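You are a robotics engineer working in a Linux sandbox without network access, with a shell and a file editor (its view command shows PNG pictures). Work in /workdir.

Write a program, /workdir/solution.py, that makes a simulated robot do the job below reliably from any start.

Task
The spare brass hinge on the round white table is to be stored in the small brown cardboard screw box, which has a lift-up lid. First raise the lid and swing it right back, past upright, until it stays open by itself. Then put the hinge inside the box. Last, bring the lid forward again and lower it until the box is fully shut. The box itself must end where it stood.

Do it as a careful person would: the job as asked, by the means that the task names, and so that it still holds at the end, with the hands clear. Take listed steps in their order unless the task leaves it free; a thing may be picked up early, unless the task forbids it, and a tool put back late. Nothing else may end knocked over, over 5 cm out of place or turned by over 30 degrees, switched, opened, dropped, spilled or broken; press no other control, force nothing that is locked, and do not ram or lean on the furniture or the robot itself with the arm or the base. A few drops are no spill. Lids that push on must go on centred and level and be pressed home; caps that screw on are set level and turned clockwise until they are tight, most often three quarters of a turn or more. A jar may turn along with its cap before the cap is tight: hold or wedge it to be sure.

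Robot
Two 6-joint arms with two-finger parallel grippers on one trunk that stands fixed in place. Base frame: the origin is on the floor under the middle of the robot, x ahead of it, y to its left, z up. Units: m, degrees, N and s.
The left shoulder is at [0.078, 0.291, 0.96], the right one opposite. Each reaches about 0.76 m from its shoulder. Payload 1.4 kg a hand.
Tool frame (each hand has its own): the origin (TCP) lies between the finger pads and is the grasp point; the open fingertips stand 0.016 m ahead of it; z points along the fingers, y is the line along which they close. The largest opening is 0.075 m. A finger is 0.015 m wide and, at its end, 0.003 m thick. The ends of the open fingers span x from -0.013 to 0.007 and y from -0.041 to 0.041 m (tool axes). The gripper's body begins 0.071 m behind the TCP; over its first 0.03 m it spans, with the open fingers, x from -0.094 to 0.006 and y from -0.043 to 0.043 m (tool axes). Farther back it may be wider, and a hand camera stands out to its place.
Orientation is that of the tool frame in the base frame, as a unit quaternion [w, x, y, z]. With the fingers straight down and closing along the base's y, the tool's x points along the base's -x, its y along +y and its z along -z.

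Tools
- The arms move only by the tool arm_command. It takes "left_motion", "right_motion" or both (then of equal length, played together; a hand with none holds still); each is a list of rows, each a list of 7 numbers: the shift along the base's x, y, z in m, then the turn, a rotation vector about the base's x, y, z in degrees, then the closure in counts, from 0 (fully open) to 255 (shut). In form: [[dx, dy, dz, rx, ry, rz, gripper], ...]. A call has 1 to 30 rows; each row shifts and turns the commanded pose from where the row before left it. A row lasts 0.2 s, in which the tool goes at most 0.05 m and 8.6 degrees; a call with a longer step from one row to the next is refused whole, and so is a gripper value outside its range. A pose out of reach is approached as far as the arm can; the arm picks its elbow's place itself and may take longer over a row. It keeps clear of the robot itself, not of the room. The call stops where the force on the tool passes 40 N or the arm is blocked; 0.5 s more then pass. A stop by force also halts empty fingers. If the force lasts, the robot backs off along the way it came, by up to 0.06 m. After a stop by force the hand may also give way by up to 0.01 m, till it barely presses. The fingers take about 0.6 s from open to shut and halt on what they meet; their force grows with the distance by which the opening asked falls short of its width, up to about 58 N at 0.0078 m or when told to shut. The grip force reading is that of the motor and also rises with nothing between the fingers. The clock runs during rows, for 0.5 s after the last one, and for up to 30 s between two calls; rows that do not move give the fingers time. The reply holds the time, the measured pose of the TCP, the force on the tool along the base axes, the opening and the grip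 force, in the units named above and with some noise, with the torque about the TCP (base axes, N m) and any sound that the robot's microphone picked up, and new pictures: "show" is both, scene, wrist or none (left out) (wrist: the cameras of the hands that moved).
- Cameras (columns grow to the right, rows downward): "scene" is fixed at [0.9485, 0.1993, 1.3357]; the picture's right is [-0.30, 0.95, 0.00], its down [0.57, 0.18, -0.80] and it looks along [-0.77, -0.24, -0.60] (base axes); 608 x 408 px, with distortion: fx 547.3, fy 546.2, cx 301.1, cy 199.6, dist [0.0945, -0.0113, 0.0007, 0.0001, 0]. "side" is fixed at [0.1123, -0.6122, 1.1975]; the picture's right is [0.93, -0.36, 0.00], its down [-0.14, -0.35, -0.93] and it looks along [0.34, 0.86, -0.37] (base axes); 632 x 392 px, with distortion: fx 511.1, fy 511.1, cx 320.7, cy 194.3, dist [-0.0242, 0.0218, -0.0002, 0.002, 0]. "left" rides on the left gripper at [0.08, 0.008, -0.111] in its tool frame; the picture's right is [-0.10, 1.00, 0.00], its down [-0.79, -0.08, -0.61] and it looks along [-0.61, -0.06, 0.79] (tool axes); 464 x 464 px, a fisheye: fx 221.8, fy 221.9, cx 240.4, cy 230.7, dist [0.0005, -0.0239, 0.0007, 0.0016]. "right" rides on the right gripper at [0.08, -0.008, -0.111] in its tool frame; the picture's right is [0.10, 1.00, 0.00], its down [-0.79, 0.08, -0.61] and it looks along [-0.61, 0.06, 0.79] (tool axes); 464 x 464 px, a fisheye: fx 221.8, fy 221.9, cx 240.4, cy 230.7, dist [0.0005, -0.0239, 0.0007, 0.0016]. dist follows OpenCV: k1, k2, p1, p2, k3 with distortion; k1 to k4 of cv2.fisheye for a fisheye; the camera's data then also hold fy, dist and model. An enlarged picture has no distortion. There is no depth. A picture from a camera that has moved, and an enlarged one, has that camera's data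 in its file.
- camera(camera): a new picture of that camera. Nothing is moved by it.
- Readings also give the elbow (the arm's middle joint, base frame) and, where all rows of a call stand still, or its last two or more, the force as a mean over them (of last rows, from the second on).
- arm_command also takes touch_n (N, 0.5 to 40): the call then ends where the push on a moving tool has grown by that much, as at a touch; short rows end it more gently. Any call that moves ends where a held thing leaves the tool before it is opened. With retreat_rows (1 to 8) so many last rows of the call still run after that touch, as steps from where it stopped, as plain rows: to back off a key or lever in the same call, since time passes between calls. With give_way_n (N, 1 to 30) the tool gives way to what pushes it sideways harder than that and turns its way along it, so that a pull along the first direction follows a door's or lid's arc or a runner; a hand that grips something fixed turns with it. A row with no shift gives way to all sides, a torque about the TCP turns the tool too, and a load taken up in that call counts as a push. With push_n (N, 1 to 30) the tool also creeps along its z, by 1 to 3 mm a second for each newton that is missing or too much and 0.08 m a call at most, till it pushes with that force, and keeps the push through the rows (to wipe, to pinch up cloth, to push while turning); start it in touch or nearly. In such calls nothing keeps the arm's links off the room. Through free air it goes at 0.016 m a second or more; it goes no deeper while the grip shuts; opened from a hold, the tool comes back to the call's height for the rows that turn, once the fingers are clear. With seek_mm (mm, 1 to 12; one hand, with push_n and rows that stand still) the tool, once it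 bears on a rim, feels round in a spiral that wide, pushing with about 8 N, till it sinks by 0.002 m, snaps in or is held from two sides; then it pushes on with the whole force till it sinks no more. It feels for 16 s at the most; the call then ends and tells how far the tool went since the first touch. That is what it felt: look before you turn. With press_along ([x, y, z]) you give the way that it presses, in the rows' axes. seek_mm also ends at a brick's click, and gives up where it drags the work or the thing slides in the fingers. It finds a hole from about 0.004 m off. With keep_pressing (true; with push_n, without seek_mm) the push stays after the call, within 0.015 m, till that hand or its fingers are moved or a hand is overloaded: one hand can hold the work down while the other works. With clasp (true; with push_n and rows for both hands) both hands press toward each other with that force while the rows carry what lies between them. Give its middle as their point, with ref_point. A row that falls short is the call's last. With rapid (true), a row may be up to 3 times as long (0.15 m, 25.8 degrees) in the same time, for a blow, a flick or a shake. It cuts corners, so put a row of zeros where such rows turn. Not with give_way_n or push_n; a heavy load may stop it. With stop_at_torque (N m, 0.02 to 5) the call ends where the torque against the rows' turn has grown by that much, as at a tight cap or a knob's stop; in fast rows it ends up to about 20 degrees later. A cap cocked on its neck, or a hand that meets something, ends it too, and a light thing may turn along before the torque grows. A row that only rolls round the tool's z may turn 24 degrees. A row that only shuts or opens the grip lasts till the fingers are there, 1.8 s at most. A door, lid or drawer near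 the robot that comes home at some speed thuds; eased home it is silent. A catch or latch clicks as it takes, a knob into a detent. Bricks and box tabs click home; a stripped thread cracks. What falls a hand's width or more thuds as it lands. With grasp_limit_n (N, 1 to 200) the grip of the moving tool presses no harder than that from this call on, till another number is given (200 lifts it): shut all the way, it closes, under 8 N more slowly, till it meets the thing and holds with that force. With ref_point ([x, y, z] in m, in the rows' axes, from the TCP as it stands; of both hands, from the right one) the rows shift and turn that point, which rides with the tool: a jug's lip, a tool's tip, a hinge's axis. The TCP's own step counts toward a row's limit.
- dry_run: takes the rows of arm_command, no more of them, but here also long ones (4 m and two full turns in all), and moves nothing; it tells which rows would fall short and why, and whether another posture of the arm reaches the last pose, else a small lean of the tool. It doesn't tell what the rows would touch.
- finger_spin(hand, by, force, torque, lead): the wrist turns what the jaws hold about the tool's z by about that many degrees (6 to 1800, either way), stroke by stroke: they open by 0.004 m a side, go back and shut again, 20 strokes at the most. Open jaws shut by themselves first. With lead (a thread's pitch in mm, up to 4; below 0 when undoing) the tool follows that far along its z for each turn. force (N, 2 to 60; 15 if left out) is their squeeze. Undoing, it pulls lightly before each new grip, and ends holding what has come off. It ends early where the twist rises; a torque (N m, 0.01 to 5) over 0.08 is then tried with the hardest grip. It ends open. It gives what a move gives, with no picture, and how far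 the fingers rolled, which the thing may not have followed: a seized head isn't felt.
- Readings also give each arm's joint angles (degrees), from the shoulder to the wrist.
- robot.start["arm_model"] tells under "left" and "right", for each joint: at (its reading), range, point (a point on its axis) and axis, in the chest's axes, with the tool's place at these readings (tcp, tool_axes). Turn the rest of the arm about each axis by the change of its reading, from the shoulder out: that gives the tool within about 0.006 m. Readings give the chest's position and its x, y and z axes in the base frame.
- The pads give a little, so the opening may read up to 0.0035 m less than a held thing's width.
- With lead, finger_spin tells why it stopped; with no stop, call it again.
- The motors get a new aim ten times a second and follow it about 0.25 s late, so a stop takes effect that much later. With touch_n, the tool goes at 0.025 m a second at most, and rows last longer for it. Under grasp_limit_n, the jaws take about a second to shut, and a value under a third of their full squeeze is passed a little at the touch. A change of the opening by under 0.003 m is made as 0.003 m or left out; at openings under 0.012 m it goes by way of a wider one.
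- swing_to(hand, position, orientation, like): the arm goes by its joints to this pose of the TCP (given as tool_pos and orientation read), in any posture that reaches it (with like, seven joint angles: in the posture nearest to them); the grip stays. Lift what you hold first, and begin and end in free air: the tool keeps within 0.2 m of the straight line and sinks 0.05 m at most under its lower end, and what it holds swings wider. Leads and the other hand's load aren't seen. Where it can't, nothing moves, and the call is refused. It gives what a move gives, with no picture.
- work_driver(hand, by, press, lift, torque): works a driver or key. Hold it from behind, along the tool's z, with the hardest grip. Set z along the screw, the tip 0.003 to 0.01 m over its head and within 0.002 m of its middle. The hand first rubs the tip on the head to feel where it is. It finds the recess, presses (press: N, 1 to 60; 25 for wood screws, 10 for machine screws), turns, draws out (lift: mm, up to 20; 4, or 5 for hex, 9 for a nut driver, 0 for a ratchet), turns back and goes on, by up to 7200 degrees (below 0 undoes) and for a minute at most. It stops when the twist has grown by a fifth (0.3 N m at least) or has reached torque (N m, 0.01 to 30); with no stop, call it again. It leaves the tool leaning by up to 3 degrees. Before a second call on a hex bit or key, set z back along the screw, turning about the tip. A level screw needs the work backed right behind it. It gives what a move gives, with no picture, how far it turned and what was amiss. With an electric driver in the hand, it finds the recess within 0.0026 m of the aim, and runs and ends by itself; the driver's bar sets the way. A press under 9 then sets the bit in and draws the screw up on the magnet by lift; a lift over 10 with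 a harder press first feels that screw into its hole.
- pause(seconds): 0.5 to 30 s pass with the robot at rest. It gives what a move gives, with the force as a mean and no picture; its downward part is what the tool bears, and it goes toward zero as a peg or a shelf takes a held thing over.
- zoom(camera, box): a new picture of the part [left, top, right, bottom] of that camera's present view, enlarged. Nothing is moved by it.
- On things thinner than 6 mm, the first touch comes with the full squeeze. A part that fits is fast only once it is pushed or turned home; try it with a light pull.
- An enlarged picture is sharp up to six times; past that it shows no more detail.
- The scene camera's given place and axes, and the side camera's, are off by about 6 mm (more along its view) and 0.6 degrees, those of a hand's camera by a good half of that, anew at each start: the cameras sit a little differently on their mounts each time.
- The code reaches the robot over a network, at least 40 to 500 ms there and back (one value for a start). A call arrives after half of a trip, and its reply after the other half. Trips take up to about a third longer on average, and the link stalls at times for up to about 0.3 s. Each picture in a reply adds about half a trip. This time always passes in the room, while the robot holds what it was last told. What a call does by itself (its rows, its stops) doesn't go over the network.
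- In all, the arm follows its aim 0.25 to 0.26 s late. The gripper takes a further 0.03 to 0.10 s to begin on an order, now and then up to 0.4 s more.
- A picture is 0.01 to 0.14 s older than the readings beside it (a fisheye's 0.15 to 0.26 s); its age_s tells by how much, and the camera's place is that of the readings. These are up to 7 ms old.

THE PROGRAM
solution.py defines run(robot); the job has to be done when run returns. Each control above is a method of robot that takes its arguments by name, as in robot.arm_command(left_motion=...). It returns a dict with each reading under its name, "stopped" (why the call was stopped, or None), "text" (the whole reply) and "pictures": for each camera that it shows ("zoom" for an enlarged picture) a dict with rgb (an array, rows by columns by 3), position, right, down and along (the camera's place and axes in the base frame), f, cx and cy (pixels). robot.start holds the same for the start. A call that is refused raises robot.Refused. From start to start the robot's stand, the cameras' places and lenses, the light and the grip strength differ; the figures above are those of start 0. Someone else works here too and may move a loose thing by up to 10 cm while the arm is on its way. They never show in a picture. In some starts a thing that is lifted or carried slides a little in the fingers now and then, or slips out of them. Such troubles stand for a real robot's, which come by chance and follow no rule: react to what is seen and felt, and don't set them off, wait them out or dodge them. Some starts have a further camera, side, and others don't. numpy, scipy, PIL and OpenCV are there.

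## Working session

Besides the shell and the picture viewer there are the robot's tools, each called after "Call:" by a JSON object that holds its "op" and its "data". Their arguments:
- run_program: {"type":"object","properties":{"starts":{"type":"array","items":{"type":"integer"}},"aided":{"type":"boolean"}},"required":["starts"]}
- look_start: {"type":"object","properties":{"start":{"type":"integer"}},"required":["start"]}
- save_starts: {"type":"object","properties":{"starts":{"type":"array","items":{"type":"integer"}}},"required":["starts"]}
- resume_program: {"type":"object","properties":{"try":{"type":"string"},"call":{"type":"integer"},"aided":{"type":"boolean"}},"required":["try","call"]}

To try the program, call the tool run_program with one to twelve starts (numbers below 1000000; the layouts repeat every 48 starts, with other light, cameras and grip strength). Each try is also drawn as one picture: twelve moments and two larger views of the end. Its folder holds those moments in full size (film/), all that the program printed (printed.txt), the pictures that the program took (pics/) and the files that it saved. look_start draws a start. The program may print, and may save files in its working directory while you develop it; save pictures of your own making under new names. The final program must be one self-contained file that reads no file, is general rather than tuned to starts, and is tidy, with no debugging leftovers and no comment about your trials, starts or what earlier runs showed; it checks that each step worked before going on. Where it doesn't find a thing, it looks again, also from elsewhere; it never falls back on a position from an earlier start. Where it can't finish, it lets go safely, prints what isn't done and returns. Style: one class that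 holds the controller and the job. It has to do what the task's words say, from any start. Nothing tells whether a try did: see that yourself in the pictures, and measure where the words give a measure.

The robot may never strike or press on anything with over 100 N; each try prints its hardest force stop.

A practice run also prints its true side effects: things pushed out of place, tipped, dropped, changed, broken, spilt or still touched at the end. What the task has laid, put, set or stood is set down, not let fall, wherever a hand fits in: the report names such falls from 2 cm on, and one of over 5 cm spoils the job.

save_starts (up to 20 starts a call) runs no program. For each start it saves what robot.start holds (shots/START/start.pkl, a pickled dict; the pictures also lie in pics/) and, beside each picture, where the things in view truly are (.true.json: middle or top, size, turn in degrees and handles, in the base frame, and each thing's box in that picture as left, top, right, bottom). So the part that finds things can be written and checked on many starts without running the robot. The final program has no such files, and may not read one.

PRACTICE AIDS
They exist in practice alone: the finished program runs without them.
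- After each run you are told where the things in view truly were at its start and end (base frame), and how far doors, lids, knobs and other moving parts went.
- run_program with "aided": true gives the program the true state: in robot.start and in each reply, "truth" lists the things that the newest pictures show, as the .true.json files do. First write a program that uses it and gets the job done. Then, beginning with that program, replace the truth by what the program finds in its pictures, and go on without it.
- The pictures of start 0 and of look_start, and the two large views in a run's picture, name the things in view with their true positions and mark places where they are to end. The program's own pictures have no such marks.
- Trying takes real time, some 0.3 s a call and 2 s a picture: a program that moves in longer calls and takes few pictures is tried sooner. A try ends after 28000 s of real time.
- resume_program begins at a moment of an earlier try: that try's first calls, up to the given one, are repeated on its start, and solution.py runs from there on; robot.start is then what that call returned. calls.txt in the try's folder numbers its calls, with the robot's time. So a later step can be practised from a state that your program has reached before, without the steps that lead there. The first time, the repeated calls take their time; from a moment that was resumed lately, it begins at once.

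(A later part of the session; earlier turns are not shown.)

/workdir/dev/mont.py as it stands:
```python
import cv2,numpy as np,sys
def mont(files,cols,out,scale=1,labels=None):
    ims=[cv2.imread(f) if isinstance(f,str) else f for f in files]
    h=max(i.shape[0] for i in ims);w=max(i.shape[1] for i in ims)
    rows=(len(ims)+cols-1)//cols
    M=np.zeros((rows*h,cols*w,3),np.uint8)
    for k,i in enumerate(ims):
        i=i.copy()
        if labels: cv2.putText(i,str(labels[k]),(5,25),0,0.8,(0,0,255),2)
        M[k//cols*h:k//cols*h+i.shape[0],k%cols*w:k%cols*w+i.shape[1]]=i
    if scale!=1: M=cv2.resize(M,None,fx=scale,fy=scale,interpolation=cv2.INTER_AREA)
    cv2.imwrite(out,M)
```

View /workdir/pics/m0.png

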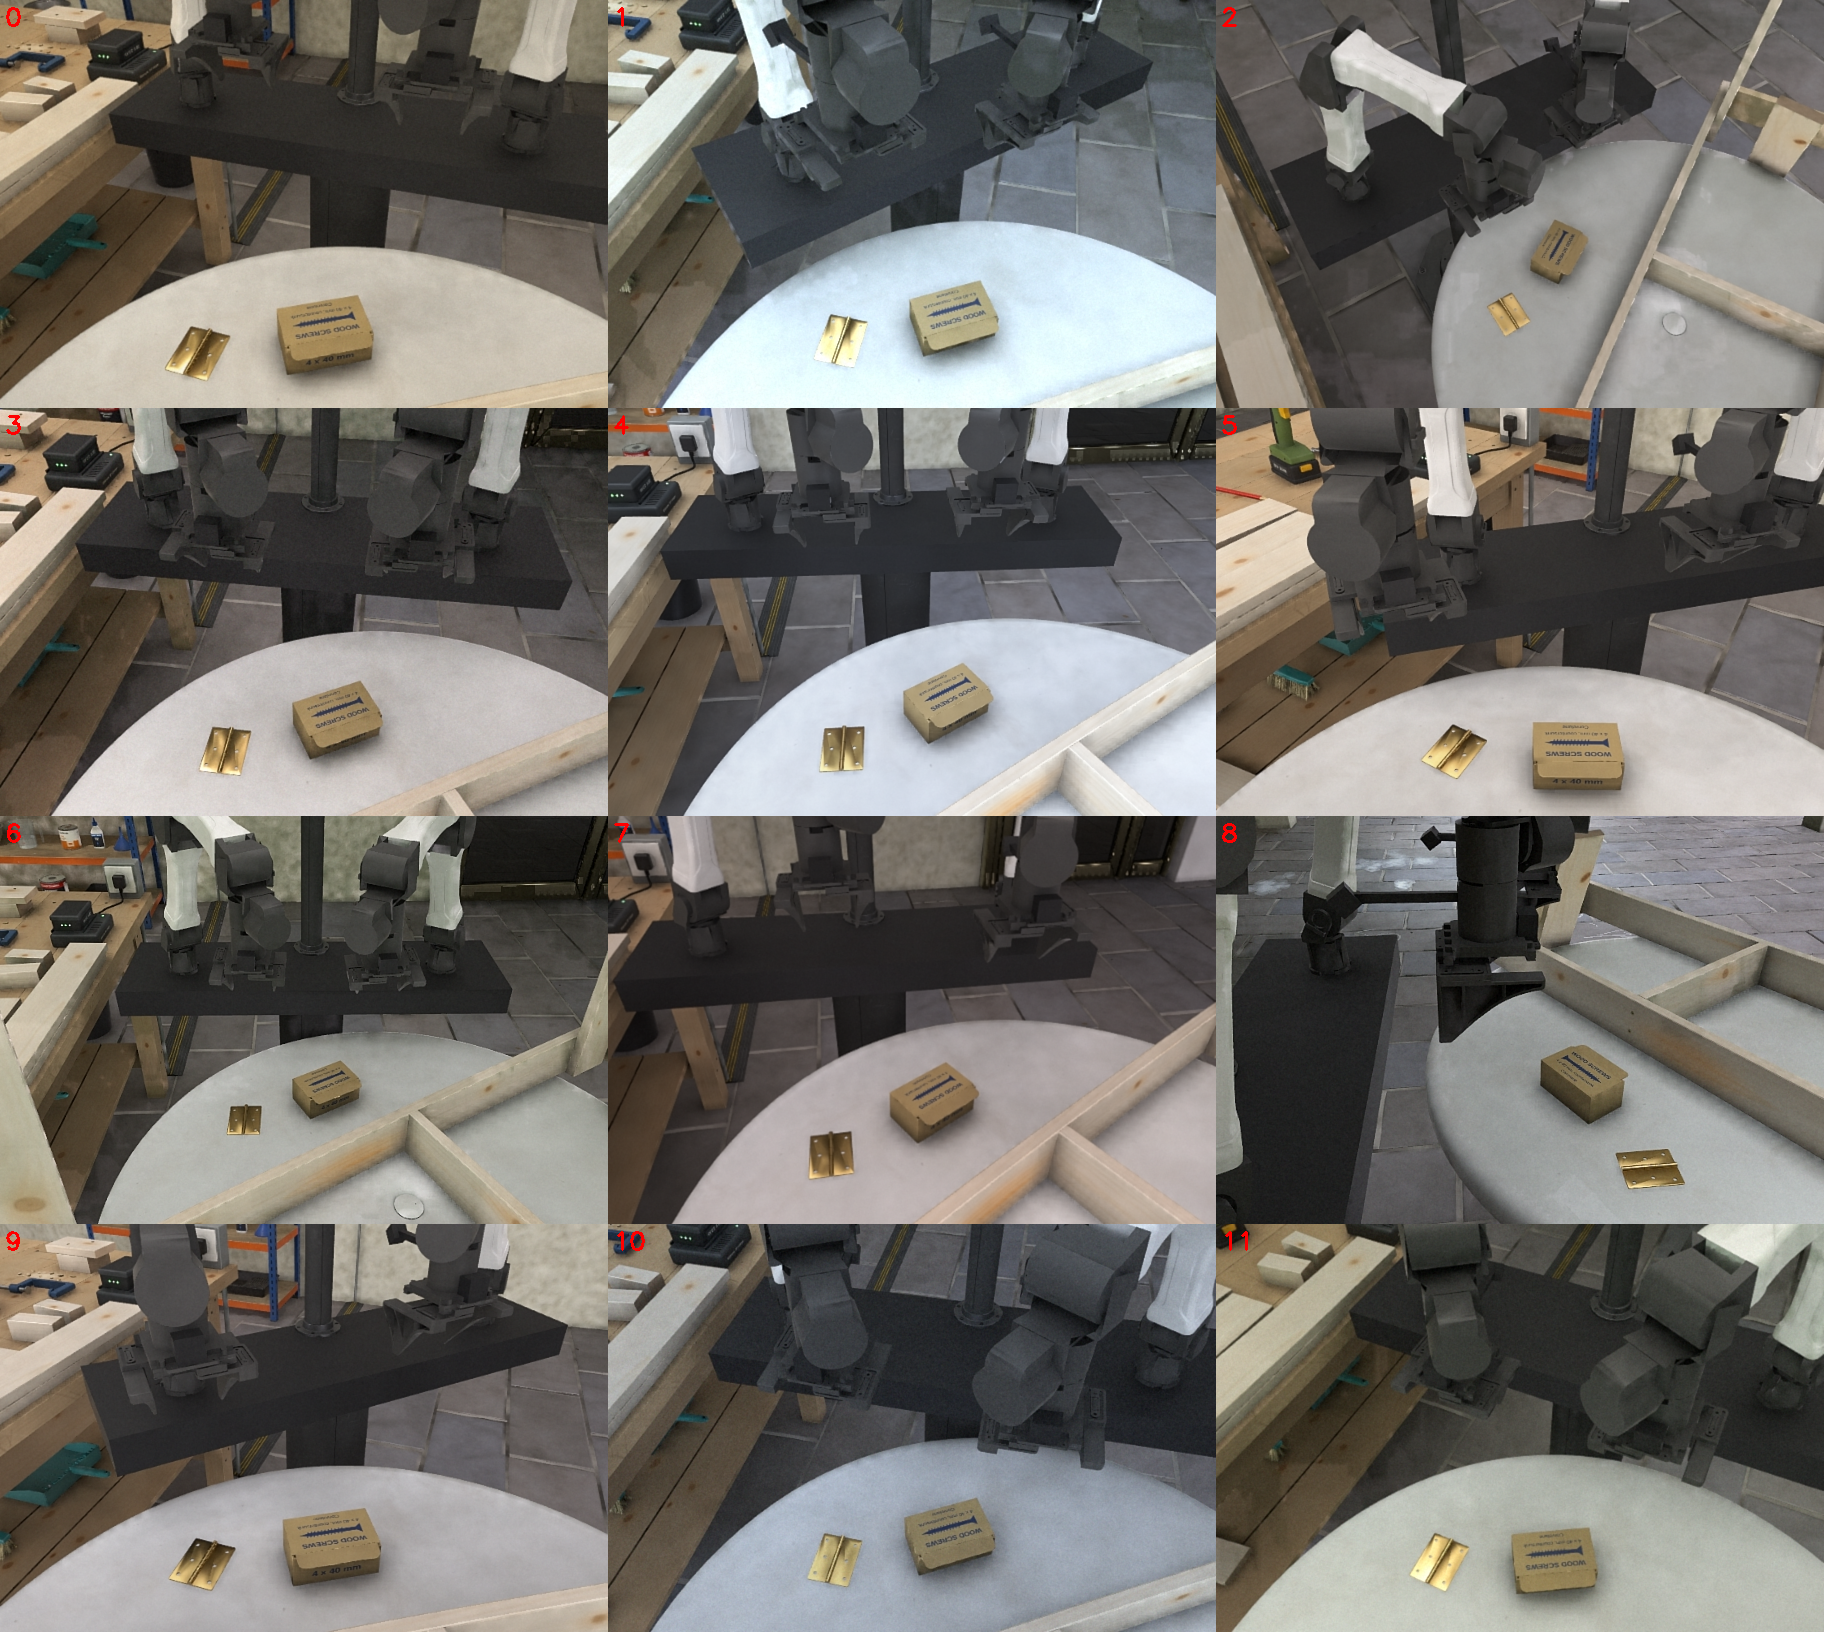

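```bash
cd /workdir; cat > solution.py <<'E'
import numpy as np, pickle
def run(robot):
    print(robot.start.keys())
    r=robot.zoom(camera='scene',box=[265,280,385,385])
    print({k:v for k,v in r['pictures']['zoom'].items() if k!='rgb'}, r['pictures']['zoom']['rgb'].shape, r.keys(), r['text'])
    r=robot.zoom(camera='scene',box=[155,310,245,390])
    r=robot.zoom(camera='side',box=[310,230,420,320])
    r=robot.zoom(camera='side',box=[400,300,490,365])
    r=robot.zoom(camera='left',box=[160,170,260,270])
    print({k:v for k,v in r['pictures']['zoom'].items() if k!='rgb'}, r['pictures']['zoom']['rgb'].shape, r.keys(), r['text'])
    rows=[[0.012,-0.0,-0.012,0,0,0,0]]*10
    r=robot.arm_command(right_motion=rows,show='both')
    print(r['text'])
    print(r.get('truth'))
    r=robot.arm_command(right_motion=[[0.012,0.002,-0.008,0,0,0,0]]*10,show='wrist')
    print(r['text'])
    r=robot.zoom(camera='right',box=[140,130,340,330])
    r=robot.arm_command(right_motion=[[0,0,0,0,0,0,255]]*3,show='wrist')
    print(r['text'])
    r=robot.zoom(camera='right',box=[140,130,340,330])
    r=robot.zoom(camera='side',box=[300,100,600,380])
    r=robot.zoom(camera='scene',box=[80,100,380,400])
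    r=robot.dry_run(right_motion=[[0.5,0,0,0,0,0,0]])
    print(r['text'], r.keys())
    print(dir(robot))
E
```

```text
(no output)
```

Call:
{"op": "run_program", "data": {"starts": [0], "aided": true}}

```text
start 0: the program ran to its end; ended at 8 s after 13 calls; force stops 0; side effects: none; picture: runs/004_start0/film.png
truly, at the start (base frame, m): screw box lid middle [0.458, 0.069, 0.771], turned to -0.0 degrees (shut 0.0, open 150.0); hinge middle [0.52, -0.076, 0.723], turned 90.0 degrees; brown screw box middle [0.46, 0.07, 0.745], turned 120.0 degrees; screw box flap middle [0.496, 0.091, 0.77], turned to 4.0 degrees (shut 90.0, open 0.0)
truly, at the end (base frame, m): screw box lid middle [0.458, 0.069, 0.771], turned to -0.0 degrees (shut 0.0, open 150.0); hinge middle [0.52, -0.076, 0.723], turned 90.0 degrees; brown screw box middle [0.46, 0.07, 0.745], turned 120.0 degrees; screw box flap middle [0.496, 0.091, 0.77], turned to 4.0 degrees (shut 90.0, open 0.0); mud kitchen frame middle [0.776, 0.271, 0.72], turned 121.0 degrees
truly, parts that move: screw box lid turns from 0 (shut) to 150 (open) degrees: -0 at the start, -0 to -0 on the way, -0 at the end; screw box flap turns from 90 (shut) to 0 (open) degrees: 4 at the start, 4 to 4 on the way, 4 at the end
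andles': [[0.506, 0.097, 0.769]], 'moves': 'turns', 'axis': [-0.5, 0.87, 0.0], 'pivot': [0.486, 0.085, 0.771], 'now': 4.0, 'shut_open': [90.0, 0.0]}]
time_s: 5.8
left_tool_pos: [0.2891, 0.1662, 1.0015]
left_orientation: [-0.003, -0.001, 1.0, -0.002]
left_wrist_force: [0.8, -0.3, 0.5]
left_torque: [0.01, -0.05, -0.02]
left_finger_gap: 0.075
left_grasp_force: 0.0
left_joint angles: [25.9, 7.2, 0.0, 92.1, 80.8, 89.7, 26.0]
left_elbow: [0.108, 0.277, 1.222]
right_tool_pos: [0.4916, -0.0806, 0.8182]
right_orientation: [0.003, 0.0, 1.0, 0.004]
right_wrist_force: [-12.1, -4.6, 0.4]
right_torque: [0.02, -0.03, -0.06]
right_finger_gap: 0.075
right_grasp_force: 0.1
right_joint angles: [24.7, 70.9, 0.0, 30.2, 78.4, 89.7, 24.7]
right_elbow: [0.305, -0.1881, 1.0469]
right joints allow a turn about the tool's z of: [90.0, -140.0]
chest position: [-0.0, 0.0001, 0.9599]
chest axes: [[1.0, 0.0, 0.0], [0.0, 1.0, 0.0], [0.0, 0.0, 1.0]]
time_s: 7.5
left_tool_pos: [0.2891, 0.1662, 1.0015]
left_orientation: [-0.003, -0.001, 1.0, -0.002]
left_wrist_force: [0.6, -0.3, 0.3]
left_mean force: [0.41, -0.14, 0.04]
left_torque: [0.0, 0.0, -0.02]
left_finger_gap: 0.075
left_grasp_force: 0.1
left_joint angles: [25.9, 7.2, 0.0, 92.1, 80.8, 89.7, 26.0]
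left_elbow: [0.108, 0.277, 1.222]
right_tool_pos: [0.4923, -0.0803, 0.8196]
right_orientation: [0.005, 0.001, 1.0, 0.004]
right_wrist_force: [-3.6, -1.4, 0.0]
right_mean force: [-5.7, -2.19, -0.27]
right_torque: [0.03, -0.04, -0.01]
right_finger_gap: 0.0
right_grasp_force: 43.9
right_joint angles: [24.7, 70.9, 0.0, 29.7, 78.6, 89.7, 24.7]
right_elbow: [0.305, -0.1881, 1.0469]
right joints allow a turn about the tool's z of: [90.0, -140.0]
chest position: [-0.0, 0.0001, 0.9599]
chest axes: [[1.0, 0.0, 0.0], [0.0, 1.0, 0.0], [0.0, 0.0, 1.0]]
right hand would fall short: row 1 (row 1: the arm can't take that pose from this posture; short by 0.495 m and 0.0 degrees; no clear posture reaches the last pose from here) dict_keys(['stopped', 'text', 'right hand would fall short', 'truth', 'pictures'])
['Refused', '__class__', '__delattr__', '__dict__', '__dir__', '__doc__', '__eq__', '__firstlineno__', '__format__', '__ge__', '__getattr__', '__getattribute__', '__getstate__', '__gt__', '__hash__', '__init__', '__init_subclass__', '__le__', '__lt__', '__module__', '__ne__', '__new__', '__reduce__', '__reduce_ex__', '__repr__', '__setattr__', '__sizeof__', '__static_attributes__', '__str__', '__subclasshook__', '__weakref__', '_answer', '_n', 'start']
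```

```bash
cd /workdir; ls -R runs/004_start0; cat runs/004_start0/calls.txt; head -c 3000 runs/004_start0/printed.txt
```

```text
runs/004_start0:
calls.txt
film
film.png
pics
printed.txt
solution.py

runs/004_start0/film:
00_0s.png
01_0s.png
02_0s.png
03_3s.png
04_3s.png
05_3s.png
06_3s.png
07_3s.png
08_3s.png
09_8s.png
10_8s.png
11_8s.png

runs/004_start0/pics:
000_left.json
000_left.png
000_right.json
000_right.png
000_scene.json
000_scene.png
000_side.json
000_side.png
001_zoom.json
001_zoom.png
002_zoom.json
002_zoom.png
003_zoom.json
003_zoom.png
004_zoom.json
004_zoom.png
005_zoom.json
005_zoom.png
006_right.json
006_right.png
006_scene.json
006_scene.png
007_right.json
007_right.png
008_zoom.json
008_zoom.png
009_right.json
009_right.png
010_zoom.json
010_zoom.png
011_zoom.json
011_zoom.png
012_zoom.json
012_zoom.png
1 0.1 s zoom
2 0.1 s zoom
3 0.2 s zoom
4 0.3 s zoom
5 0.4 s zoom
6 3.0 s arm_command
7 5.8 s arm_command
8 5.9 s zoom
9 7.5 s arm_command
10 7.5 s zoom
11 7.6 s zoom
12 7.7 s zoom
13 7.8 s dry_run
dict_keys(['stopped', 'text', 'time_s', 'left_tool_pos', 'left_orientation', 'left_wrist_force', 'left_torque', 'left_finger_gap', 'left_grasp_force', 'left_joint angles', 'left_elbow', 'right_tool_pos', 'right_orientation', 'right_wrist_force', 'right_torque', 'right_finger_gap', 'right_grasp_force', 'right_joint angles', 'right_elbow', 'chest position', 'chest axes', 'truth', 'pictures', 'arm_model'])
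{'position': array([0.9485, 0.1993, 1.3357]), 'right': array([-0.3021,  0.9533,  0.    ]), 'down': array([ 0.5677,  0.1799, -0.8033]), 'along': array([-0.7658, -0.2427, -0.5955]), 'f': 2165.8, 'cx': 209.9, 'cy': -317.5, 'age_s': 0.083} (410, 608, 3) dict_keys(['stopped', 'text', '3.96 times; it has an f, cx and cy of its own', 'truth', 'pictures']) 3.96 times; it has an f, cx and cy of its own
{'position': array([0.2091, 0.1741, 1.1112]), 'right': array([ 0.0962,  0.9953, -0.0076]), 'down': array([ 0.7906, -0.0718,  0.6081]), 'along': array([ 0.6048, -0.0645, -0.7938]), 'f': 962.8, 'cx': 375.7, 'cy': 283.4, 'age_s': 0.179} (464, 464, 3) dict_keys(['stopped', 'text', '4.34 times; it has an f, cx and cy of its own', 'truth', 'pictures']) 4.34 times; it has an f, cx and cy of its own
time_s: 3.0
left_tool_pos: [0.2891, 0.1662, 1.0015]
left_orientation: [-0.003, -0.001, 1.0, -0.002]
left_wrist_force: [0.2, 0.2, 0.0]
left_torque: [0.03, 0.01, 0.0]
left_finger_gap: 0.075
left_grasp_force: 0.0
left_joint angles: [25.9, 7.2, 0.0, 92.1, 80.8, 89.7, 26.0]
left_elbow: [0.108, 0.277, 1.222]
right_tool_pos: [0.3688, -0.1032, 0.8967]
right_orientation: [0.0, 0.0, 1.0, 0.003]
right_wrist_force: [-7.4, -3.4, -0.6]
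right_torque: [-0.04, -0.01, -0.04]
right_finger_gap: 0.075
right_grasp_force: 0.1
right_joint angles: [29.0, 31.0, 0.0, 84.0, 64.8, 89.7, 29.0]
right_elbow: [0.1969, -0.224, 1.186]
right joints allow a turn about the tool's z of: [90.0, -150.0]
chest position: [-0.0, 0.0001, 0.9599]
chest axes: [[1.0, 0.0, 0.0], [0.0, 1.0, 0.0], [0.0, 0.0, 1.0]]
[{'name': 'screw box lid', 'centre': [0.458, 0.069, 0.771], 'handles': [[0.486, 0.085, 0.771]], 'moves': 'turns', 'axis': [0.5, -0.87, 0.0], 'pivot': [0.43, 0.053, 0.771], 'now': -0.0, 'shut_open': [0.0, 150.0]}, {'name': 'hinge', 'centre': [0.52, -0.076, 0.723], 'size': [0.034, 0.076, 0.007], 'yaw': 90.0, 'tilt': 0, 'foot_top_z': [0.72, 0.727]}, {'name': 'brown screw box', 'centre': [0.46, 0.07, 0.745], 'size': [0.116, 0.07, 0.05], 'yaw': 120.0, 'tilt': 0, 'foot_top_z': [0.72, 0.77]}, {'name': 'screw box flap', 'centre': [0.496, 0.091, 0.77], 'handles': [[0.506, 0.097, 0.769]], 'moves': 'turns', 'axis': [-0.5, 0.87, 0.0], 'pivot': [0.486, 0.085, 0.771], 'now': 4.0, 'shut_open': [90.0, 0.0]}]
time_s: 5.8
left_tool_pos: [0.2891, 0.1662, 1.0015]
left_orientation: [-0.003, -0.001, 1.0, -0.002]
left_wrist_force: [0.8, -0.3, 0.5]
left_torque: [0.01, -0.05, -0.02]
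left_finger_gap: 0.075
left_grasp_force: 0.0
left_joint angles: [25.9, 7.2, 0.0, 92.1, 80.8, 89.7, 26.0]
left_elbow: [0.108, 0.277, 1.222]
right_tool_pos: 
```

```bash
cd /workdir; python3 -c "
import sys; sys.path.insert(0,'dev')
from mont import mont
d='runs/004_start0/pics/'
mont([d+x+'.png' for x in ['001_zoom','002_zoom','003_zoom','004_zoom','007_right','009_right','010_zoom','011_zoom','012_zoom']],3,'pics/m0.png',1)
"
```

```text
(no output)
```

View /workdir/pics/m0.png

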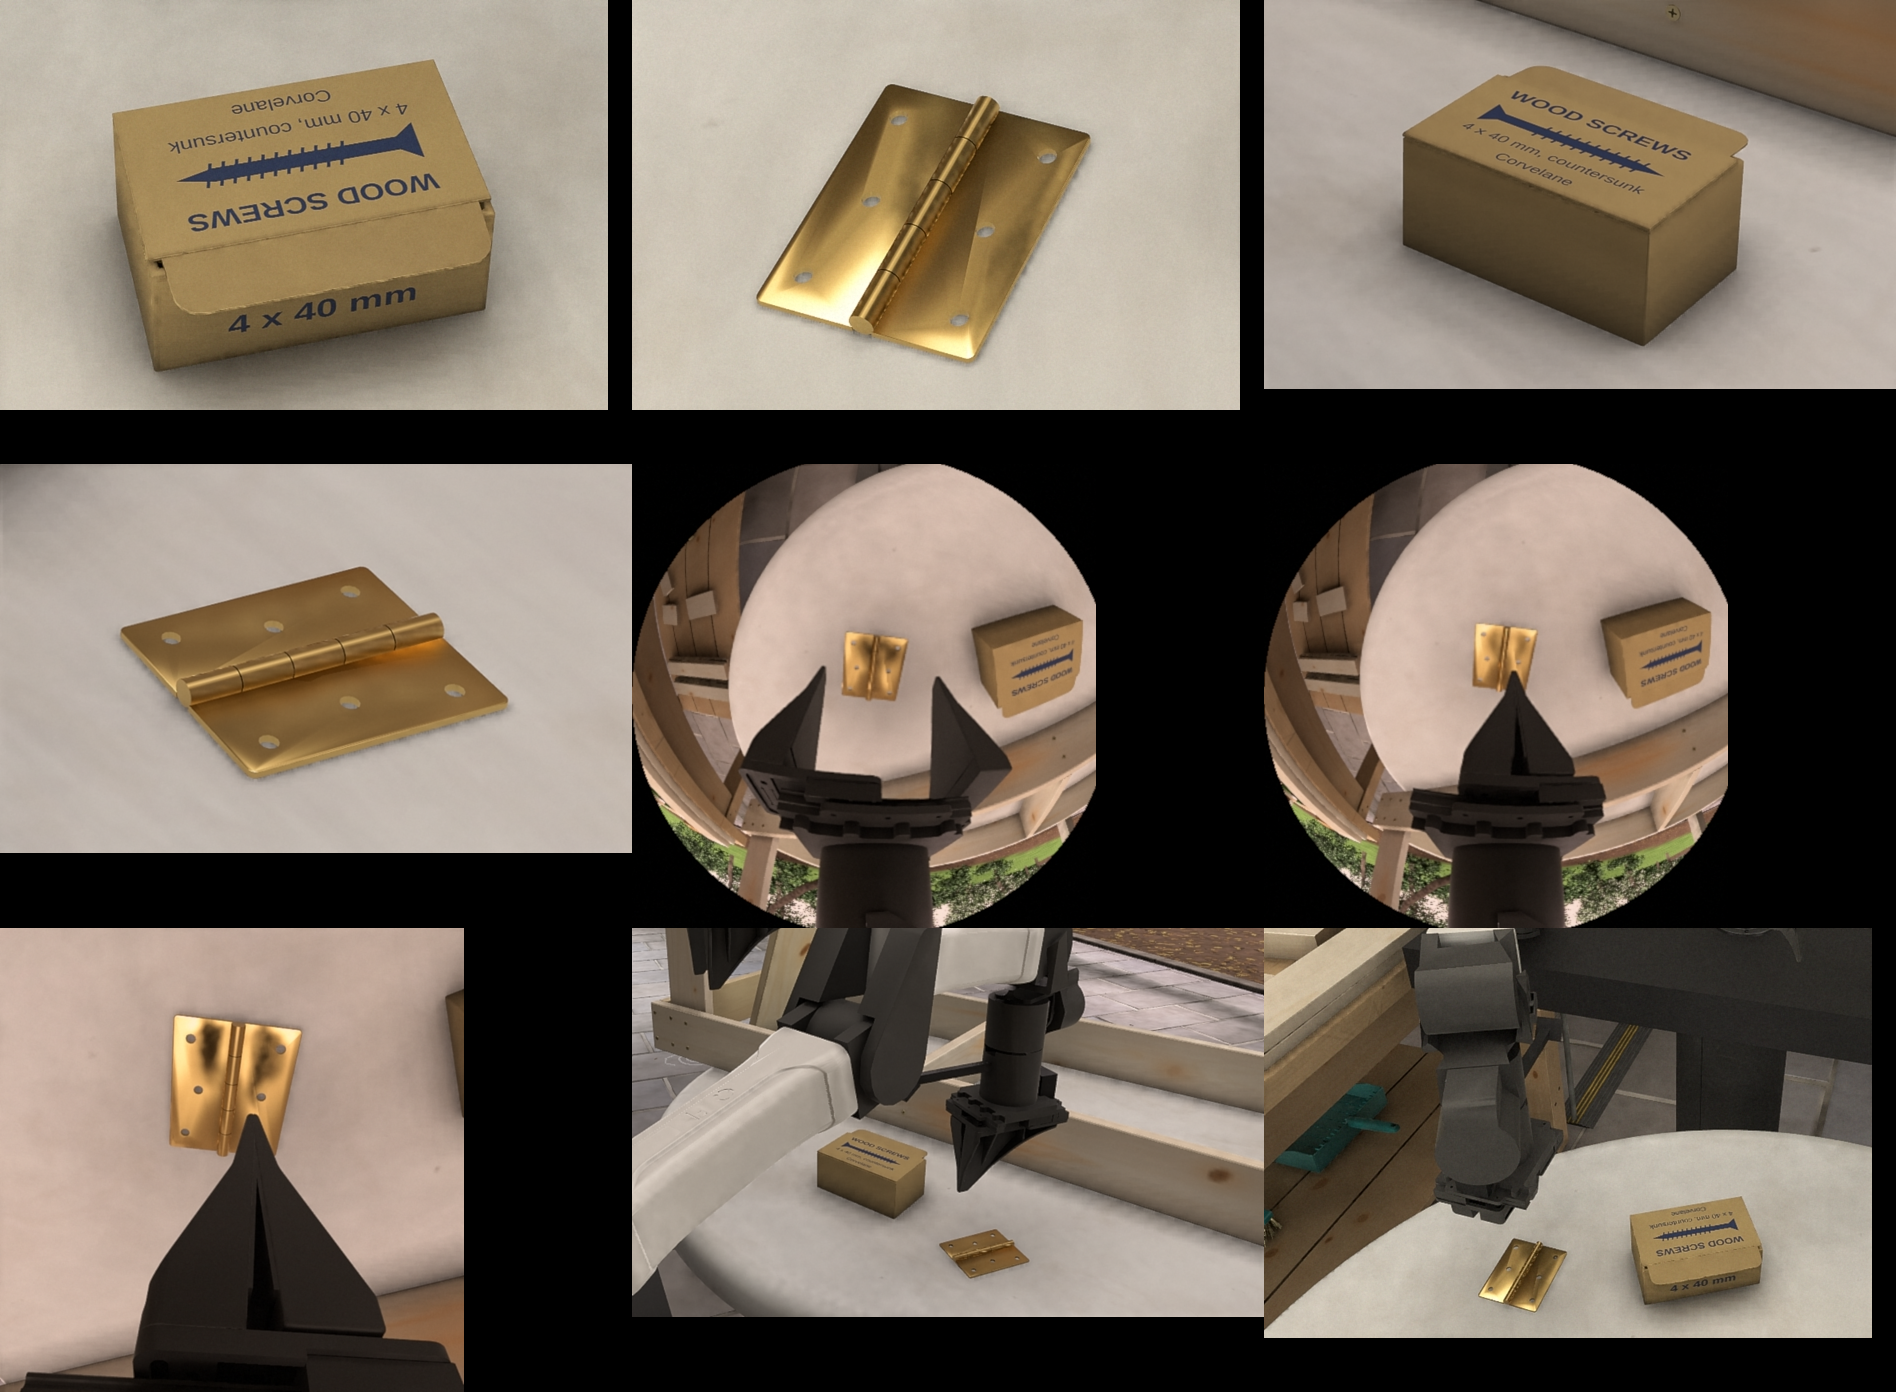

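```bash
cd /workdir; cat > dev/lib0.py <<'E'
import numpy as np, cv2, pickle
from scipy.spatial.transform import Rotation as Rot
from scipy.optimize import least_squares

def quat2R(q): return Rot.from_quat([q[1],q[2],q[3],q[0]]).as_matrix()
def R2quat(R):
    x,y,z,w=Rot.from_matrix(R).as_quat(); return [w,x,y,z]
def rv(v): return Rot.from_rotvec(np.radians(v)).as_matrix()
def Rz(a): return rv([0,0,a])
DOWN=np.diag([-1.,1,-1])
def camR(p): return np.array([p['right'],p['down'],p['along']],float).T
def project(p,P):
    P=np.atleast_2d(P); c=(P-np.array(p['position']))@camR(p)
    return projc(p,c)
def projc(p,c):
    f=np.array([p['f'],p.get('fy',p['f'])]); cc=np.array([p['cx'],p['cy']])
    m=p.get('model')
    if m=='fisheye':
        r=np.hypot(c[:,0],c[:,1]); t=np.arctan2(r,c[:,2]); k=p['dist']
        td=t*(1+k[0]*t**2+k[1]*t**4+k[2]*t**6+k[3]*t**8)
        return c[:,:2]*(td/np.maximum(r,1e-9))[:,None]*f+cc
    x=c[:,:2]/c[:,2:]
    if m=='radial':
        k1,k2,p1,p2,k3=p['dist']; r2=(x**2).sum(1); a,b=x.T
        s=1+k1*r2+k2*r2**2+k3*r2**3
        x=np.c_[a*s+2*p1*a*b+p2*(r2+2*a*a),b*s+p1*(r2+2*b*b)+2*p2*a*b]
    return x*f+cc

class Dev:
    def __init__(s,robot):
        s.robot=robot; s.last=robot.start; s.log=[]
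        s.cmd={h:s.pose(h) for h in('left','right')}
        s.grip={'left':0,'right':0}
        s.pics=dict(robot.start['pictures'])
    def pose(s,h): return np.array(s.last[h+'_tool_pos']),quat2R(s.last[h+'_orientation'])
    def rows(s,h,pts,step=0.03,turn=7):
        rows=[];p0,R0=s.cmd[h]
        for p,R in pts:
            d=np.array(p)-p0; w=np.degrees(Rot.from_matrix(R@R0.T).as_rotvec())
            n=int(max(1,np.ceil(np.linalg.norm(d)/step),np.ceil(np.linalg.norm(w)/turn)))
            rows+=[[*map(float,d/n),*map(float,w/n),s.grip[h]]]*n
            p0,R0=np.array(p),R
        return rows,(p0,R0)
    def path(s,h,pts,step=0.03,turn=7,hold=0,**kw):
        rows,end=s.rows(h,pts,step,turn)
        rows+=[[0,0,0,0,0,0,s.grip[h]]]*hold
        for i in range(0,len(rows),30):
            r=s.robot.arm_command(**{h+'_motion':rows[i:i+30]},**kw)
            s.last=r
            if r['stopped']:
                print('STOPPED',r['stopped']); s.cmd[h]=s.pose(h); return r
        s.cmd[h]=end
        return r
    def move(s,h,p,R,**kw): return s.path(h,[(p,R)],**kw)
    def cam(s,c):
        r=s.robot.camera(camera=c); s.pics[c]=r['pictures'][c]; return s.pics[c]
    def zoom(s,c,P,tag=None,pic=None,margin=0.1):
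        pic=pic or (s.cam(c) if c in('left','right') else s.pics[c])
        uv=project(pic,P); a=uv.min(0);b=uv.max(0);m=(b-a).max()*margin
        H,W=pic['rgb'].shape[:2]
        box=[int(max(0,a[0]-m)),int(max(0,a[1]-m)),int(min(W,b[0]+m)),int(min(H,b[1]+m))]
        r=s.robot.zoom(camera=c,box=box)
        z=r['pictures']['zoom']
        s.log.append(dict(tag=tag,cam=c,pic=z,box=box,read={k:v for k,v in s.last.items() if k not in('pictures','text')},truth=r.get('truth')))
        return z
    def save(s): pickle.dump(s.log,open('log.pkl','wb'))
    def truth(s,name,r=None):
        for t in (r or s.robot.start)['truth']:
            if t['name']==name: return t
def corners(c,size,yaw):
    g=np.array([[x,y,z] for x in(-.5,.5) for y in(-.5,.5) for z in(-.5,.5)])*size
    return g@Rz(yaw).T+c
E
cat > dev/e1.py <<'E'
def run(robot):
    d=Dev(robot)
    b=d.truth('brown screw box'); c=np.array(b['centre']); fr=b['yaw']-90
    P=corners(c,[0.125,0.115,0.055],b['yaw'])
    hg=d.truth('hinge')
    d.zoom('scene',P,'box'); d.zoom('side',P,'box')
    for h,sg in(('left',1),('right',-1)):
        home=d.cmd[h]
        o='right' if h=='left' else 'left'
        d.move(o,[0.28,-sg*0.35,1.0],DOWN)
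        for dp,yaw,tx,ty in [((0,0,.16),0,0,0),((0,0,.10),fr,0,0),((-.02,0,.06),fr,0,0),((0.03,0,.06),fr,0,0),((0.0,0.04*sg,.06),fr,0,0),((0.0,0.04*sg,.08),fr,-30*sg,0),((0.0,0.06*sg,.07),fr,-50*sg,0),((0.0,0.06*sg,.08),fr-sg*45,0,-30),((0.0,0.06*sg,.08),fr-sg*90,0,-30),((0.0,0.0*sg,.08),fr-sg*90,0,0),((0,0,.10),fr,0,0),((0,0,.16),0,0,0)]:
            R=Rz(yaw)@rv([tx,0,0])@rv([0,ty,0])@DOWN
            p=c+Rz(fr)@np.array(dp)+[0,0,.025]
            r=d.move(h,p,R,hold=2)
            pm,Rm=d.pose(h)
            print(h,np.round((pm-p)*1000,1),np.round(np.degrees(Rot.from_matrix(Rm@R.T).as_rotvec()),1),r[h+'_joint angles'],r[h+'_wrist_force'])
            d.zoom(h,P,'box')
        pm,Rm=d.pose(h)
        d.move(h,[0.36,0,0.9],DOWN)
        for g in(0,128,255):
            d.grip[h]=g; d.move(h,*d.cmd[h],hold=4)
            pm,Rm=d.pose(h); print(g,d.last[h+'_finger_gap'])
            T=pm+np.array([[0,-.045,.016],[0,.045,.016]])@Rm.T
            d.zoom(h,np.r_[T,T-Rm[:,2]*.03],'tips')
        d.grip[h]=0
        d.move(h,*home)
    d.save()
E
cat dev/lib0.py dev/e1.py > solution.py
```

```text
(no output)
```

Call:
{"op": "run_program", "data": {"starts": [0,1,2], "aided": true}}

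```text
start 0: the program ran to its end; ended at 78 s after 98 calls; force stops 0; side effects: none; picture: runs/005_start0/film.png
truly, at the start (base frame, m): screw box lid middle [0.458, 0.069, 0.771], turned to -0.0 degrees (shut 0.0, open 150.0); hinge middle [0.52, -0.076, 0.723], turned 90.0 degrees; brown screw box middle [0.46, 0.07, 0.745], turned 120.0 degrees; screw box flap middle [0.496, 0.091, 0.77], turned to 4.0 degrees (shut 90.0, open 0.0)
truly, at the end (base frame, m): screw box lid middle [0.458, 0.069, 0.771], turned to -0.0 degrees (shut 0.0, open 150.0); hinge middle [0.52, -0.076, 0.723], turned 90.0 degrees; brown screw box middle [0.46, 0.07, 0.745], turned 120.0 degrees; corner block middle [0.13, -0.645, 0.822], turned 98.0 degrees; corner block middle [0.055, -0.65, 0.822], turned 85.0 degrees; short rail middle [0.41, -0.65, 0.81], turned -179.0 degrees; long rail middle [0.565, -0.531, 0.83], turned 180.0 degrees; short rail middle [0.4, -0.765, 0.81], turned 177.0 degrees; drill battery middle [-0.13, -0.599, 0.863], turned -180.0 degrees; long rail middle [0.58, -0.528, 0.81], turned -180.0 degrees; battery charger middle [-0.13, -0.58, 0.823], turned -180.0 degrees; screw box flap middle [0.496, 0.091, 0.77], turned to 4.0 degrees (shut 90.0, open 0.0); battery release button middle [0.074, -0.836, 0.835], slid to -0.0 (shut 0.0, open 0.004)
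truly, parts that move: screw box lid turns from 0 (shut) to 150 (open) degrees: -0 at the start, -0 to -0 on the way, -0 at the end; screw box flap turns from 90 (shut) to 0 (open) degrees: 4 at the start, 4 to 4 on the way, 4 at the end; battery release button slides from 0 (shut) to 4 (open) mm: -0 at the start, -0 to -0 on the way, -0 at the end
1  0. ] [26.9, 49.4, 0.0, 41.7, 87.6, 89.8, 26.9] [-6.1, 3.3, -0.5]
left [-25.8  12.3   3.8] [ 0.1  0.5 -0.7] [25.4, 45.6, 0.0, 65.2, 69.7, 89.9, 54.7] [5.6, -3.1, 0.4]
left [-23.8  15.    6.2] [ 0.   0.4 -0.3] [27.1, 44.6, 0.0, 75.6, 60.0, 89.9, 56.8] [4.6, -1.7, 0.2]
left [-24.4  13.3  11.6] [-0.3 -0.7  0. ] [22.2, 50.5, 0.0, 63.7, 65.0, 90.0, 52.2] [-6.2, 2.5, -0.1]
left [-23.1  12.6   6.4] [-0.1 -0.   0. ] [22.1, 39.8, 0.0, 83.9, 56.2, 90.0, 52.1] [5.2, -3.8, 0.3]
left [-24.3  12.9   5.6] [0.5 0.3 0.2] [14.3, 22.9, 0.0, 112.9, 22.7, 69.5, 48.5] [3.2, -2.0, -0.5]
left [-23.2  13.2   8.9] [ 0.4 -0.   0.1] [5.9, 20.8, 0.0, 131.6, -7.3, 52.0, 48.2] [1.4, -1.8, 0.3]
left [-25.3  15.2   4.3] [-0.4  0.4  0.4] [26.4, 14.4, 0.0, 120.6, 15.8, 95.3, 10.5] [-1.3, 1.2, -1.8]
left [-25.   13.3  10.2] [-0.1 -0.2  0.3] [21.3, 16.0, 0.0, 116.3, 23.1, 71.8, -34.5] [-3.7, 0.6, 1.1]
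left [-24.7  14.4  12.3] [-0.8 -0.3 -0.3] [32.4, 48.7, 0.0, 62.1, 68.5, 89.4, -27.9] [-5.2, 4.0, -1.0]
left [-24.7  12.2   3.3] [ 0.1  0.5 -0.7] [25.3, 45.9, 0.0, 64.9, 69.8, 89.9, 54.7] [4.9, -2.9, 0.8]
left [-24.2  15.6  12.1] [-0.1 -0.3  0.6] [27.0, 50.2, 0.0, 41.3, 88.1, 90.1, 27.7] [-5.4, 3.3, -2.1]
0 0.075
128 0.037
255 0.0
right [ -48.4 -119.6   21.9] [ 1.3 -1.4  0.1] [32.2, 47.3, 0.0, 44.1, 86.8, 89.7, 32.1] [-8.7, -6.4, -3.3]
right [ -51.2 -122.2   23.3] [ 0.5 -0.5 -0.5] [34.8, 48.2, 0.0, 55.9, 75.2, 89.9, 5.3] [1.2, 0.0, 1.6]
right [ -52.6 -123.3   14.7] [-0.3  0.6 -0.5] [35.0, 45.4, 0.0, 72.4, 62.9, 89.9, 5.4] [5.3, 2.9, 0.4]
right [ -52.3 -120.9   23.2] [ 0.5 -0.5 -0.2] [34.7, 59.0, 0.0, 45.2, 75.1, 89.9, 5.0] [-6.4, -4.6, -0.3]
right [ -53.5 -121.9   16. ] [-0.3  0.5 -0.3] [30.1, 50.0, 0.0, 63.8, 66.8, 89.9, 0.4] [6.5, 3.1, 0.1]
right [ -52.6 -121.4   21. ] [ 0.1 -0.7 -0.1] [20.2, 52.8, 0.0, 57.9, 74.2, 60.7, -11.2] [0.9, 0.5, 1.6]
right [ -50.3 -120.    19.7] [ 0.  -2.3 -0.4] [12.9, 65.0, 0.0, 45.6, 85.9, 43.2, -24.9] [-6.5, -0.2, 0.2]
right [ -54.2 -122.1   15.4] [ 0.2  1.1 -0.2] [22.4, 27.0, 0.0, 98.6, 35.9, 66.0, -48.1] [4.5, 0.8, -0.3]
right [ -53.7 -120.6   22.2] [0.3 0.1 0.1] [21.6, 39.5, 0.0, 76.1, 69.1, 60.1, -99.7] [-1.0, -1.2, -0.2]
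right [ -53.1 -121.7   22.3] [0.4 0.  0.3] [41.2, 38.7, 0.0, 77.2, 63.8, 89.6, -79.0] [-2.8, -4.2, -0.6]
right [ -53.7 -120.9   20. ] [ 0.5 -0.2  0.6] [35.1, 48.1, 0.0, 56.9, 74.6, 89.7, 4.5] [-2.6, -1.4, 0.7]
right [ -53.9 -119.3   15.2] [ 0.3 -0.1  0.7] [32.7, 47.6, 0.0, 45.3, 86.8, 89.7, 32.0] [-3.8, -1.9, -3.0]
0 0.075
128 0.037
255 0.0

start 1: the program ran to its end; ended at 95 s after 98 calls; force stops 0; side effects: none; picture: runs/005_start1/film.png
truly, at the start (base frame, m): screw box lid middle [0.372, -0.204, 0.771], turned to -0.0 degrees (shut 0.0, open 150.0); hinge middle [0.314, -0.351, 0.723], turned 45.0 degrees; brown screw box middle [0.375, -0.205, 0.745], turned 75.0 degrees; screw box flap middle [0.415, -0.216, 0.77], turned to 4.0 degrees (shut 90.0, open 0.0)
truly, at the end (base frame, m): screw box lid middle [0.372, -0.204, 0.771], turned to -0.0 degrees (shut 0.0, open 150.0); hinge middle [0.314, -0.351, 0.723], turned 45.0 degrees; brown screw box middle [0.375, -0.205, 0.745], turned 75.0 degrees; screw box flap middle [0.415, -0.216, 0.77], turned to 4.0 degrees (shut 90.0, open 0.0)
truly, parts that move: screw box lid turns from 0 (shut) to 150 (open) degrees: -0 at the start, -0 to -0 on the way, -0 at the end; screw box flap turns from 90 (shut) to 0 (open) degrees: 4 at the start, 4 to 4 on the way, 4 at the end
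left [-88.2 145.9  36.9] [-0.5 -0.7 -0.2] [53.1, 43.1, 0.0, 48.0, 88.1, 90.3, 52.9] [-4.4, 6.2, -2.0]
left [-85.8 144.2  40.6] [-1.1 -1.   0.5] [53.9, 43.6, 0.0, 60.1, 74.9, 90.2, 39.4] [0.9, -0.6, 1.8]
left [-87.8 146.2  27.8] [ 0.2 -0.  -0.1] [55.6, 42.3, 0.0, 74.5, 63.4, 90.1, 40.6] [2.6, -4.8, -0.1]
left [-89.3 143.4  35.1] [-0.5 -0.6  0.1] [52.1, 51.8, 0.0, 55.9, 71.4, 90.2, 37.2] [-4.2, 5.1, -0.6]
left [-89.9 142.5  29. ] [ 0.1 -0.4  0.1] [50.4, 40.2, 0.0, 77.8, 61.8, 90.2, 35.5] [3.3, -4.0, 0.1]
left [-89.7 143.7  28.6] [ 0.4 -0.3  0.3] [40.5, 27.6, 0.0, 99.2, 39.3, 63.8, 29.0] [5.1, -3.3, -0.4]
left [-89.7 143.6  32.8] [ 0.1 -0.1  0.3] [31.3, 26.8, 0.0, 112.2, 22.1, 42.9, 24.8] [2.4, -0.8, 0.5]
left [-88.6 144.   31.1] [-0.3  0.8 -0.1] [49.9, 12.9, 0.0, 115.7, 22.1, 84.2, -8.5] [3.4, -3.2, 0.1]
left [-90.2 144.   34.1] [-0.4  0.4 -0.2] [45.6, 18.6, 0.0, 105.9, 39.0, 64.0, -55.7] [-3.6, 2.3, -0.9]
left [-88.6 144.7  35.9] [-1.   0.5 -0.1] [61.6, 43.8, 0.0, 65.4, 70.2, 89.1, -43.5] [-0.2, 2.2, -0.9]
left [-91.2 142.9  28.3] [ 0.1  0.2 -0.6] [54.5, 45.3, 0.0, 60.1, 74.7, 90.0, 39.0] [3.5, -4.9, 0.7]
left [-90.7 143.   28.7] [ 0.2  0.  -0.7] [53.5, 44.3, 0.0, 48.0, 87.9, 90.1, 52.8] [-1.5, 1.0, -1.7]
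0 0.0749
128 0.0369
255 0.0
right [-3.4 -2.1  1.5] [0.3 0.5 0. ] [14.4, 22.0, 0.0, 89.4, 68.9, 89.5, 14.4] [-3.5, -1.9, -1.3]
right [2.6 1.5 3.7] [ 0.2 -1.   0.5] [13.3, 24.4, 0.0, 99.2, 55.4, 89.9, 27.8] [0.5, 0.9, 2.0]
right [ 3.3 -0.8  3.5] [ 0.3 -0.9  0.1] [14.4, 24.7, 0.0, 109.0, 45.4, 89.9, 29.3] [0.4, -1.1, 0.7]
right [-1.   1.1  1.2] [ 0.2 -0.6 -0.1] [11.2, 32.9, 0.0, 96.6, 49.8, 89.9, 26.3] [-4.6, 0.4, -0.9]
right [ 0.1  1.9 -2. ] [-0.1  0.4 -0.1] [7.7, 25.9, 0.0, 108.8, 45.7, 90.0, 22.7] [2.8, 0.7, 0.2]
right [-1.1  0.1 -2. ] [-0.7  0.7 -0.2] [-5.9, 20.5, 0.0, 117.2, 37.6, 61.2, 10.6] [4.3, -0.3, -0.6]
right [ 1.3 -1.1  2. ] [-1.  -0.4 -0.1] [-17.4, 27.1, 0.0, 119.0, 35.9, 40.8, -3.5] [0.0, 1.0, 1.9]
right [ 0.4 -0.3 -0.7] [ 0.6  0.3 -0.4] [2.8, 0.1, 0.0, 138.1, 14.7, 76.4, -23.4] [3.2, -1.0, 0.7]
right [-1.7  0.4  0.5] [-0.3 -0.2 -0.3] [-1.1, 8.6, 0.0, 126.5, 36.7, 61.2, -73.8] [-3.7, 1.1, -1.0]
right [-0.2 -0.3  0.9] [ 0.6 -0.2  0.2] [22.6, 23.4, 0.0, 106.3, 49.8, 89.5, -52.6] [-3.0, -1.6, -0.1]
right [-0.9  0.5 -3.2] [-0.2  0.6  0.6] [13.3, 25.6, 0.0, 99.5, 55.6, 90.0, 27.8] [0.7, 0.9, 0.0]
right [ 0.5 -2.  -6.3] [-0.2  1.1 -0.6] [14.4, 23.8, 0.0, 88.8, 68.5, 89.9, 15.1] [-0.6, -1.7, -1.6]
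0 0.0749
128 0.0369
255 0.0

start 2: the program ran to its end; ended at 83 s after 98 calls; force stops 0; side effects: none; picture: runs/005_start2/film.png
truly, at the start (base frame, m): screw box lid middle [0.358, 0.019, 0.771], turned to -0.0 degrees (shut 0.0, open 150.0); hinge middle [0.42, -0.126, 0.723], turned 90.0 degrees; brown screw box middle [0.36, 0.02, 0.745], turned 120.0 degrees; screw box flap middle [0.396, 0.041, 0.77], turned to 4.0 degrees (shut 90.0, open 0.0)
truly, at the end (base frame, m): screw box lid middle [0.358, 0.019, 0.771], turned to -0.0 degrees (shut 0.0, open 150.0); hinge middle [0.42, -0.126, 0.723], turned 90.0 degrees; brown screw box middle [0.36, 0.02, 0.745], turned 120.0 degrees; long rail middle [0.465, -0.581, 0.83], turned 180.0 degrees; long rail middle [0.48, -0.578, 0.81], turned -180.0 degrees; short rail middle [0.31, -0.7, 0.81], turned -179.0 degrees; screw box flap middle [0.396, 0.041, 0.77], turned to 4.0 degrees (shut 90.0, open 0.0)
truly, parts that move: screw box lid turns from 0 (shut) to 150 (open) degrees: -0 at the start, -0 to -0 on the way, -0 at the end; screw box flap turns from 90 (shut) to 0 (open) degrees: 4 at the start, 4 to 4 on the way, 4 at the end
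left [-2.7  0.   1.6] [-0.1  0.3  0. ] [39.3, 40.1, 0.0, 61.5, 78.6, 89.8, 39.3] [-4.6, 2.8, -1.2]
left [-1.2  0.6 -5.4] [ 0.4  0.7 -0.6] [37.4, 38.2, 0.0, 80.1, 62.5, 89.9, 66.8] [3.3, -3.9, -0.9]
left [ 2.8 -1.   4.7] [-0.6 -0.5 -0.3] [39.7, 38.1, 0.0, 87.1, 54.0, 89.9, 69.4] [0.5, -0.2, 0.7]
left [-0.4  0.2  2.8] [-0.4 -0.5  0.1] [33.7, 42.1, 0.0, 80.8, 56.6, 90.0, 63.8] [-4.3, 3.3, 0.8]
left [ 1.9 -0.  -2.7] [ 0.2  0.3 -0.2] [34.9, 33.6, 0.0, 96.6, 50.1, 90.0, 64.7] [4.6, -3.1, -1.4]
left [-0.1 -0.1 -2.3] [0.6 0.4 0.2] [28.9, 14.6, 0.0, 127.4, 12.4, 75.4, 62.4] [2.4, -2.3, -0.9]
left [ 2.7 -0.5  2.6] [ 0.  -0.9  0.1] [21.5, 13.0, 0.0, 149.0, -25.6, 61.9, 62.6] [0.1, -0.8, 1.3]
left [-0.8  0.3  0. ] [-0.6  0.   0.7] [43.6, 10.2, 0.0, 126.6, 16.1, 103.8, 26.1] [-2.8, 4.1, 0.5]
left [-1.7  1.9 -2.3] [ 0.3 -0.2  0.3] [37.5, 9.7, 0.0, 128.0, 14.1, 79.4, -19.6] [-3.2, 1.1, -1.4]
left [-0.1  1.4  2.5] [-0.4 -0.  -0.2] [44.4, 44.2, 0.0, 72.3, 63.2, 89.7, -15.8] [-3.4, 4.2, -0.8]
left [-0.5 -0.4 -5.1] [ 0.5  0.5 -0.5] [37.5, 38.4, 0.0, 79.5, 62.8, 90.1, 67.1] [3.9, -2.2, -0.6]
left [0.8 2.4 1.6] [-0.1 -0.3  0.3] [38.8, 39.9, 0.0, 61.8, 78.1, 90.1, 39.3] [-3.9, 3.4, -1.2]
0 0.075
128 0.037
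255 0.0
right [0.1 2.5 2.9] [ 0.9 -0.2  0.3] [43.0, 49.0, 0.0, 45.6, 84.6, 89.5, 42.7] [-4.1, -4.7, -2.8]
right [2.2 2.2 5.9] [ 0.8 -0.3 -0.5] [45.2, 52.3, 0.0, 52.6, 74.5, 89.7, 15.6] [-0.4, -0.4, 1.3]
right [ 0.4  0.2 -4.8] [-0.3  0.6  0.2] [45.9, 49.7, 0.0, 69.1, 61.8, 89.7, 15.7] [3.6, 3.7, 0.4]
right [-0.7  1.1  3.7] [ 0.3  0.1 -0.1] [44.5, 64.1, 0.0, 39.9, 75.8, 89.7, 14.6] [-6.1, -6.0, 0.1]
right [-1.1  0.5 -5. ] [-0.1  0.6 -0.3] [40.7, 52.1, 0.0, 64.8, 63.7, 89.7, 10.9] [1.5, 2.9, -0.1]
right [-0.4  0.4 -4.6] [-1.   0.3 -0.3] [30.7, 50.0, 0.0, 68.9, 61.3, 60.7, 1.2] [4.9, 3.1, 0.4]
right [1.8 0.6 0.9] [-0.4 -0.5 -0.1] [22.7, 56.8, 0.0, 66.0, 65.4, 41.1, -11.0] [-5.2, -0.4, 1.2]
right [-0.6  0.7 -3.3] [ 0.1  1.  -0.2] [35.1, 26.5, 0.0, 104.6, 25.6, 70.8, -35.4] [4.6, 2.2, -0.1]
right [-0.5 -0.   1.7] [-0.5 -0.3 -0.1] [33.3, 36.8, 0.0, 85.3, 56.0, 60.6, -86.1] [-3.8, -2.1, -0.3]
right [0.  1.1 3.4] [0.5 0.2 0.1] [52.1, 44.8, 0.0, 71.1, 63.7, 89.5, -68.0] [-3.4, -3.9, -0.5]
right [ 0.1  1.  -3.2] [-0.1  0.2  0.2] [45.4, 52.9, 0.0, 53.8, 73.5, 89.9, 15.2] [2.5, 4.4, 0.4]
right [-3.   1.  -8.1] [-0.7  0.8  0.7] [43.3, 50.3, 0.0, 46.0, 84.8, 89.9, 42.6] [-0.3, -0.3, -1.3]
0 0.075
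128 0.037
255 0.0
```

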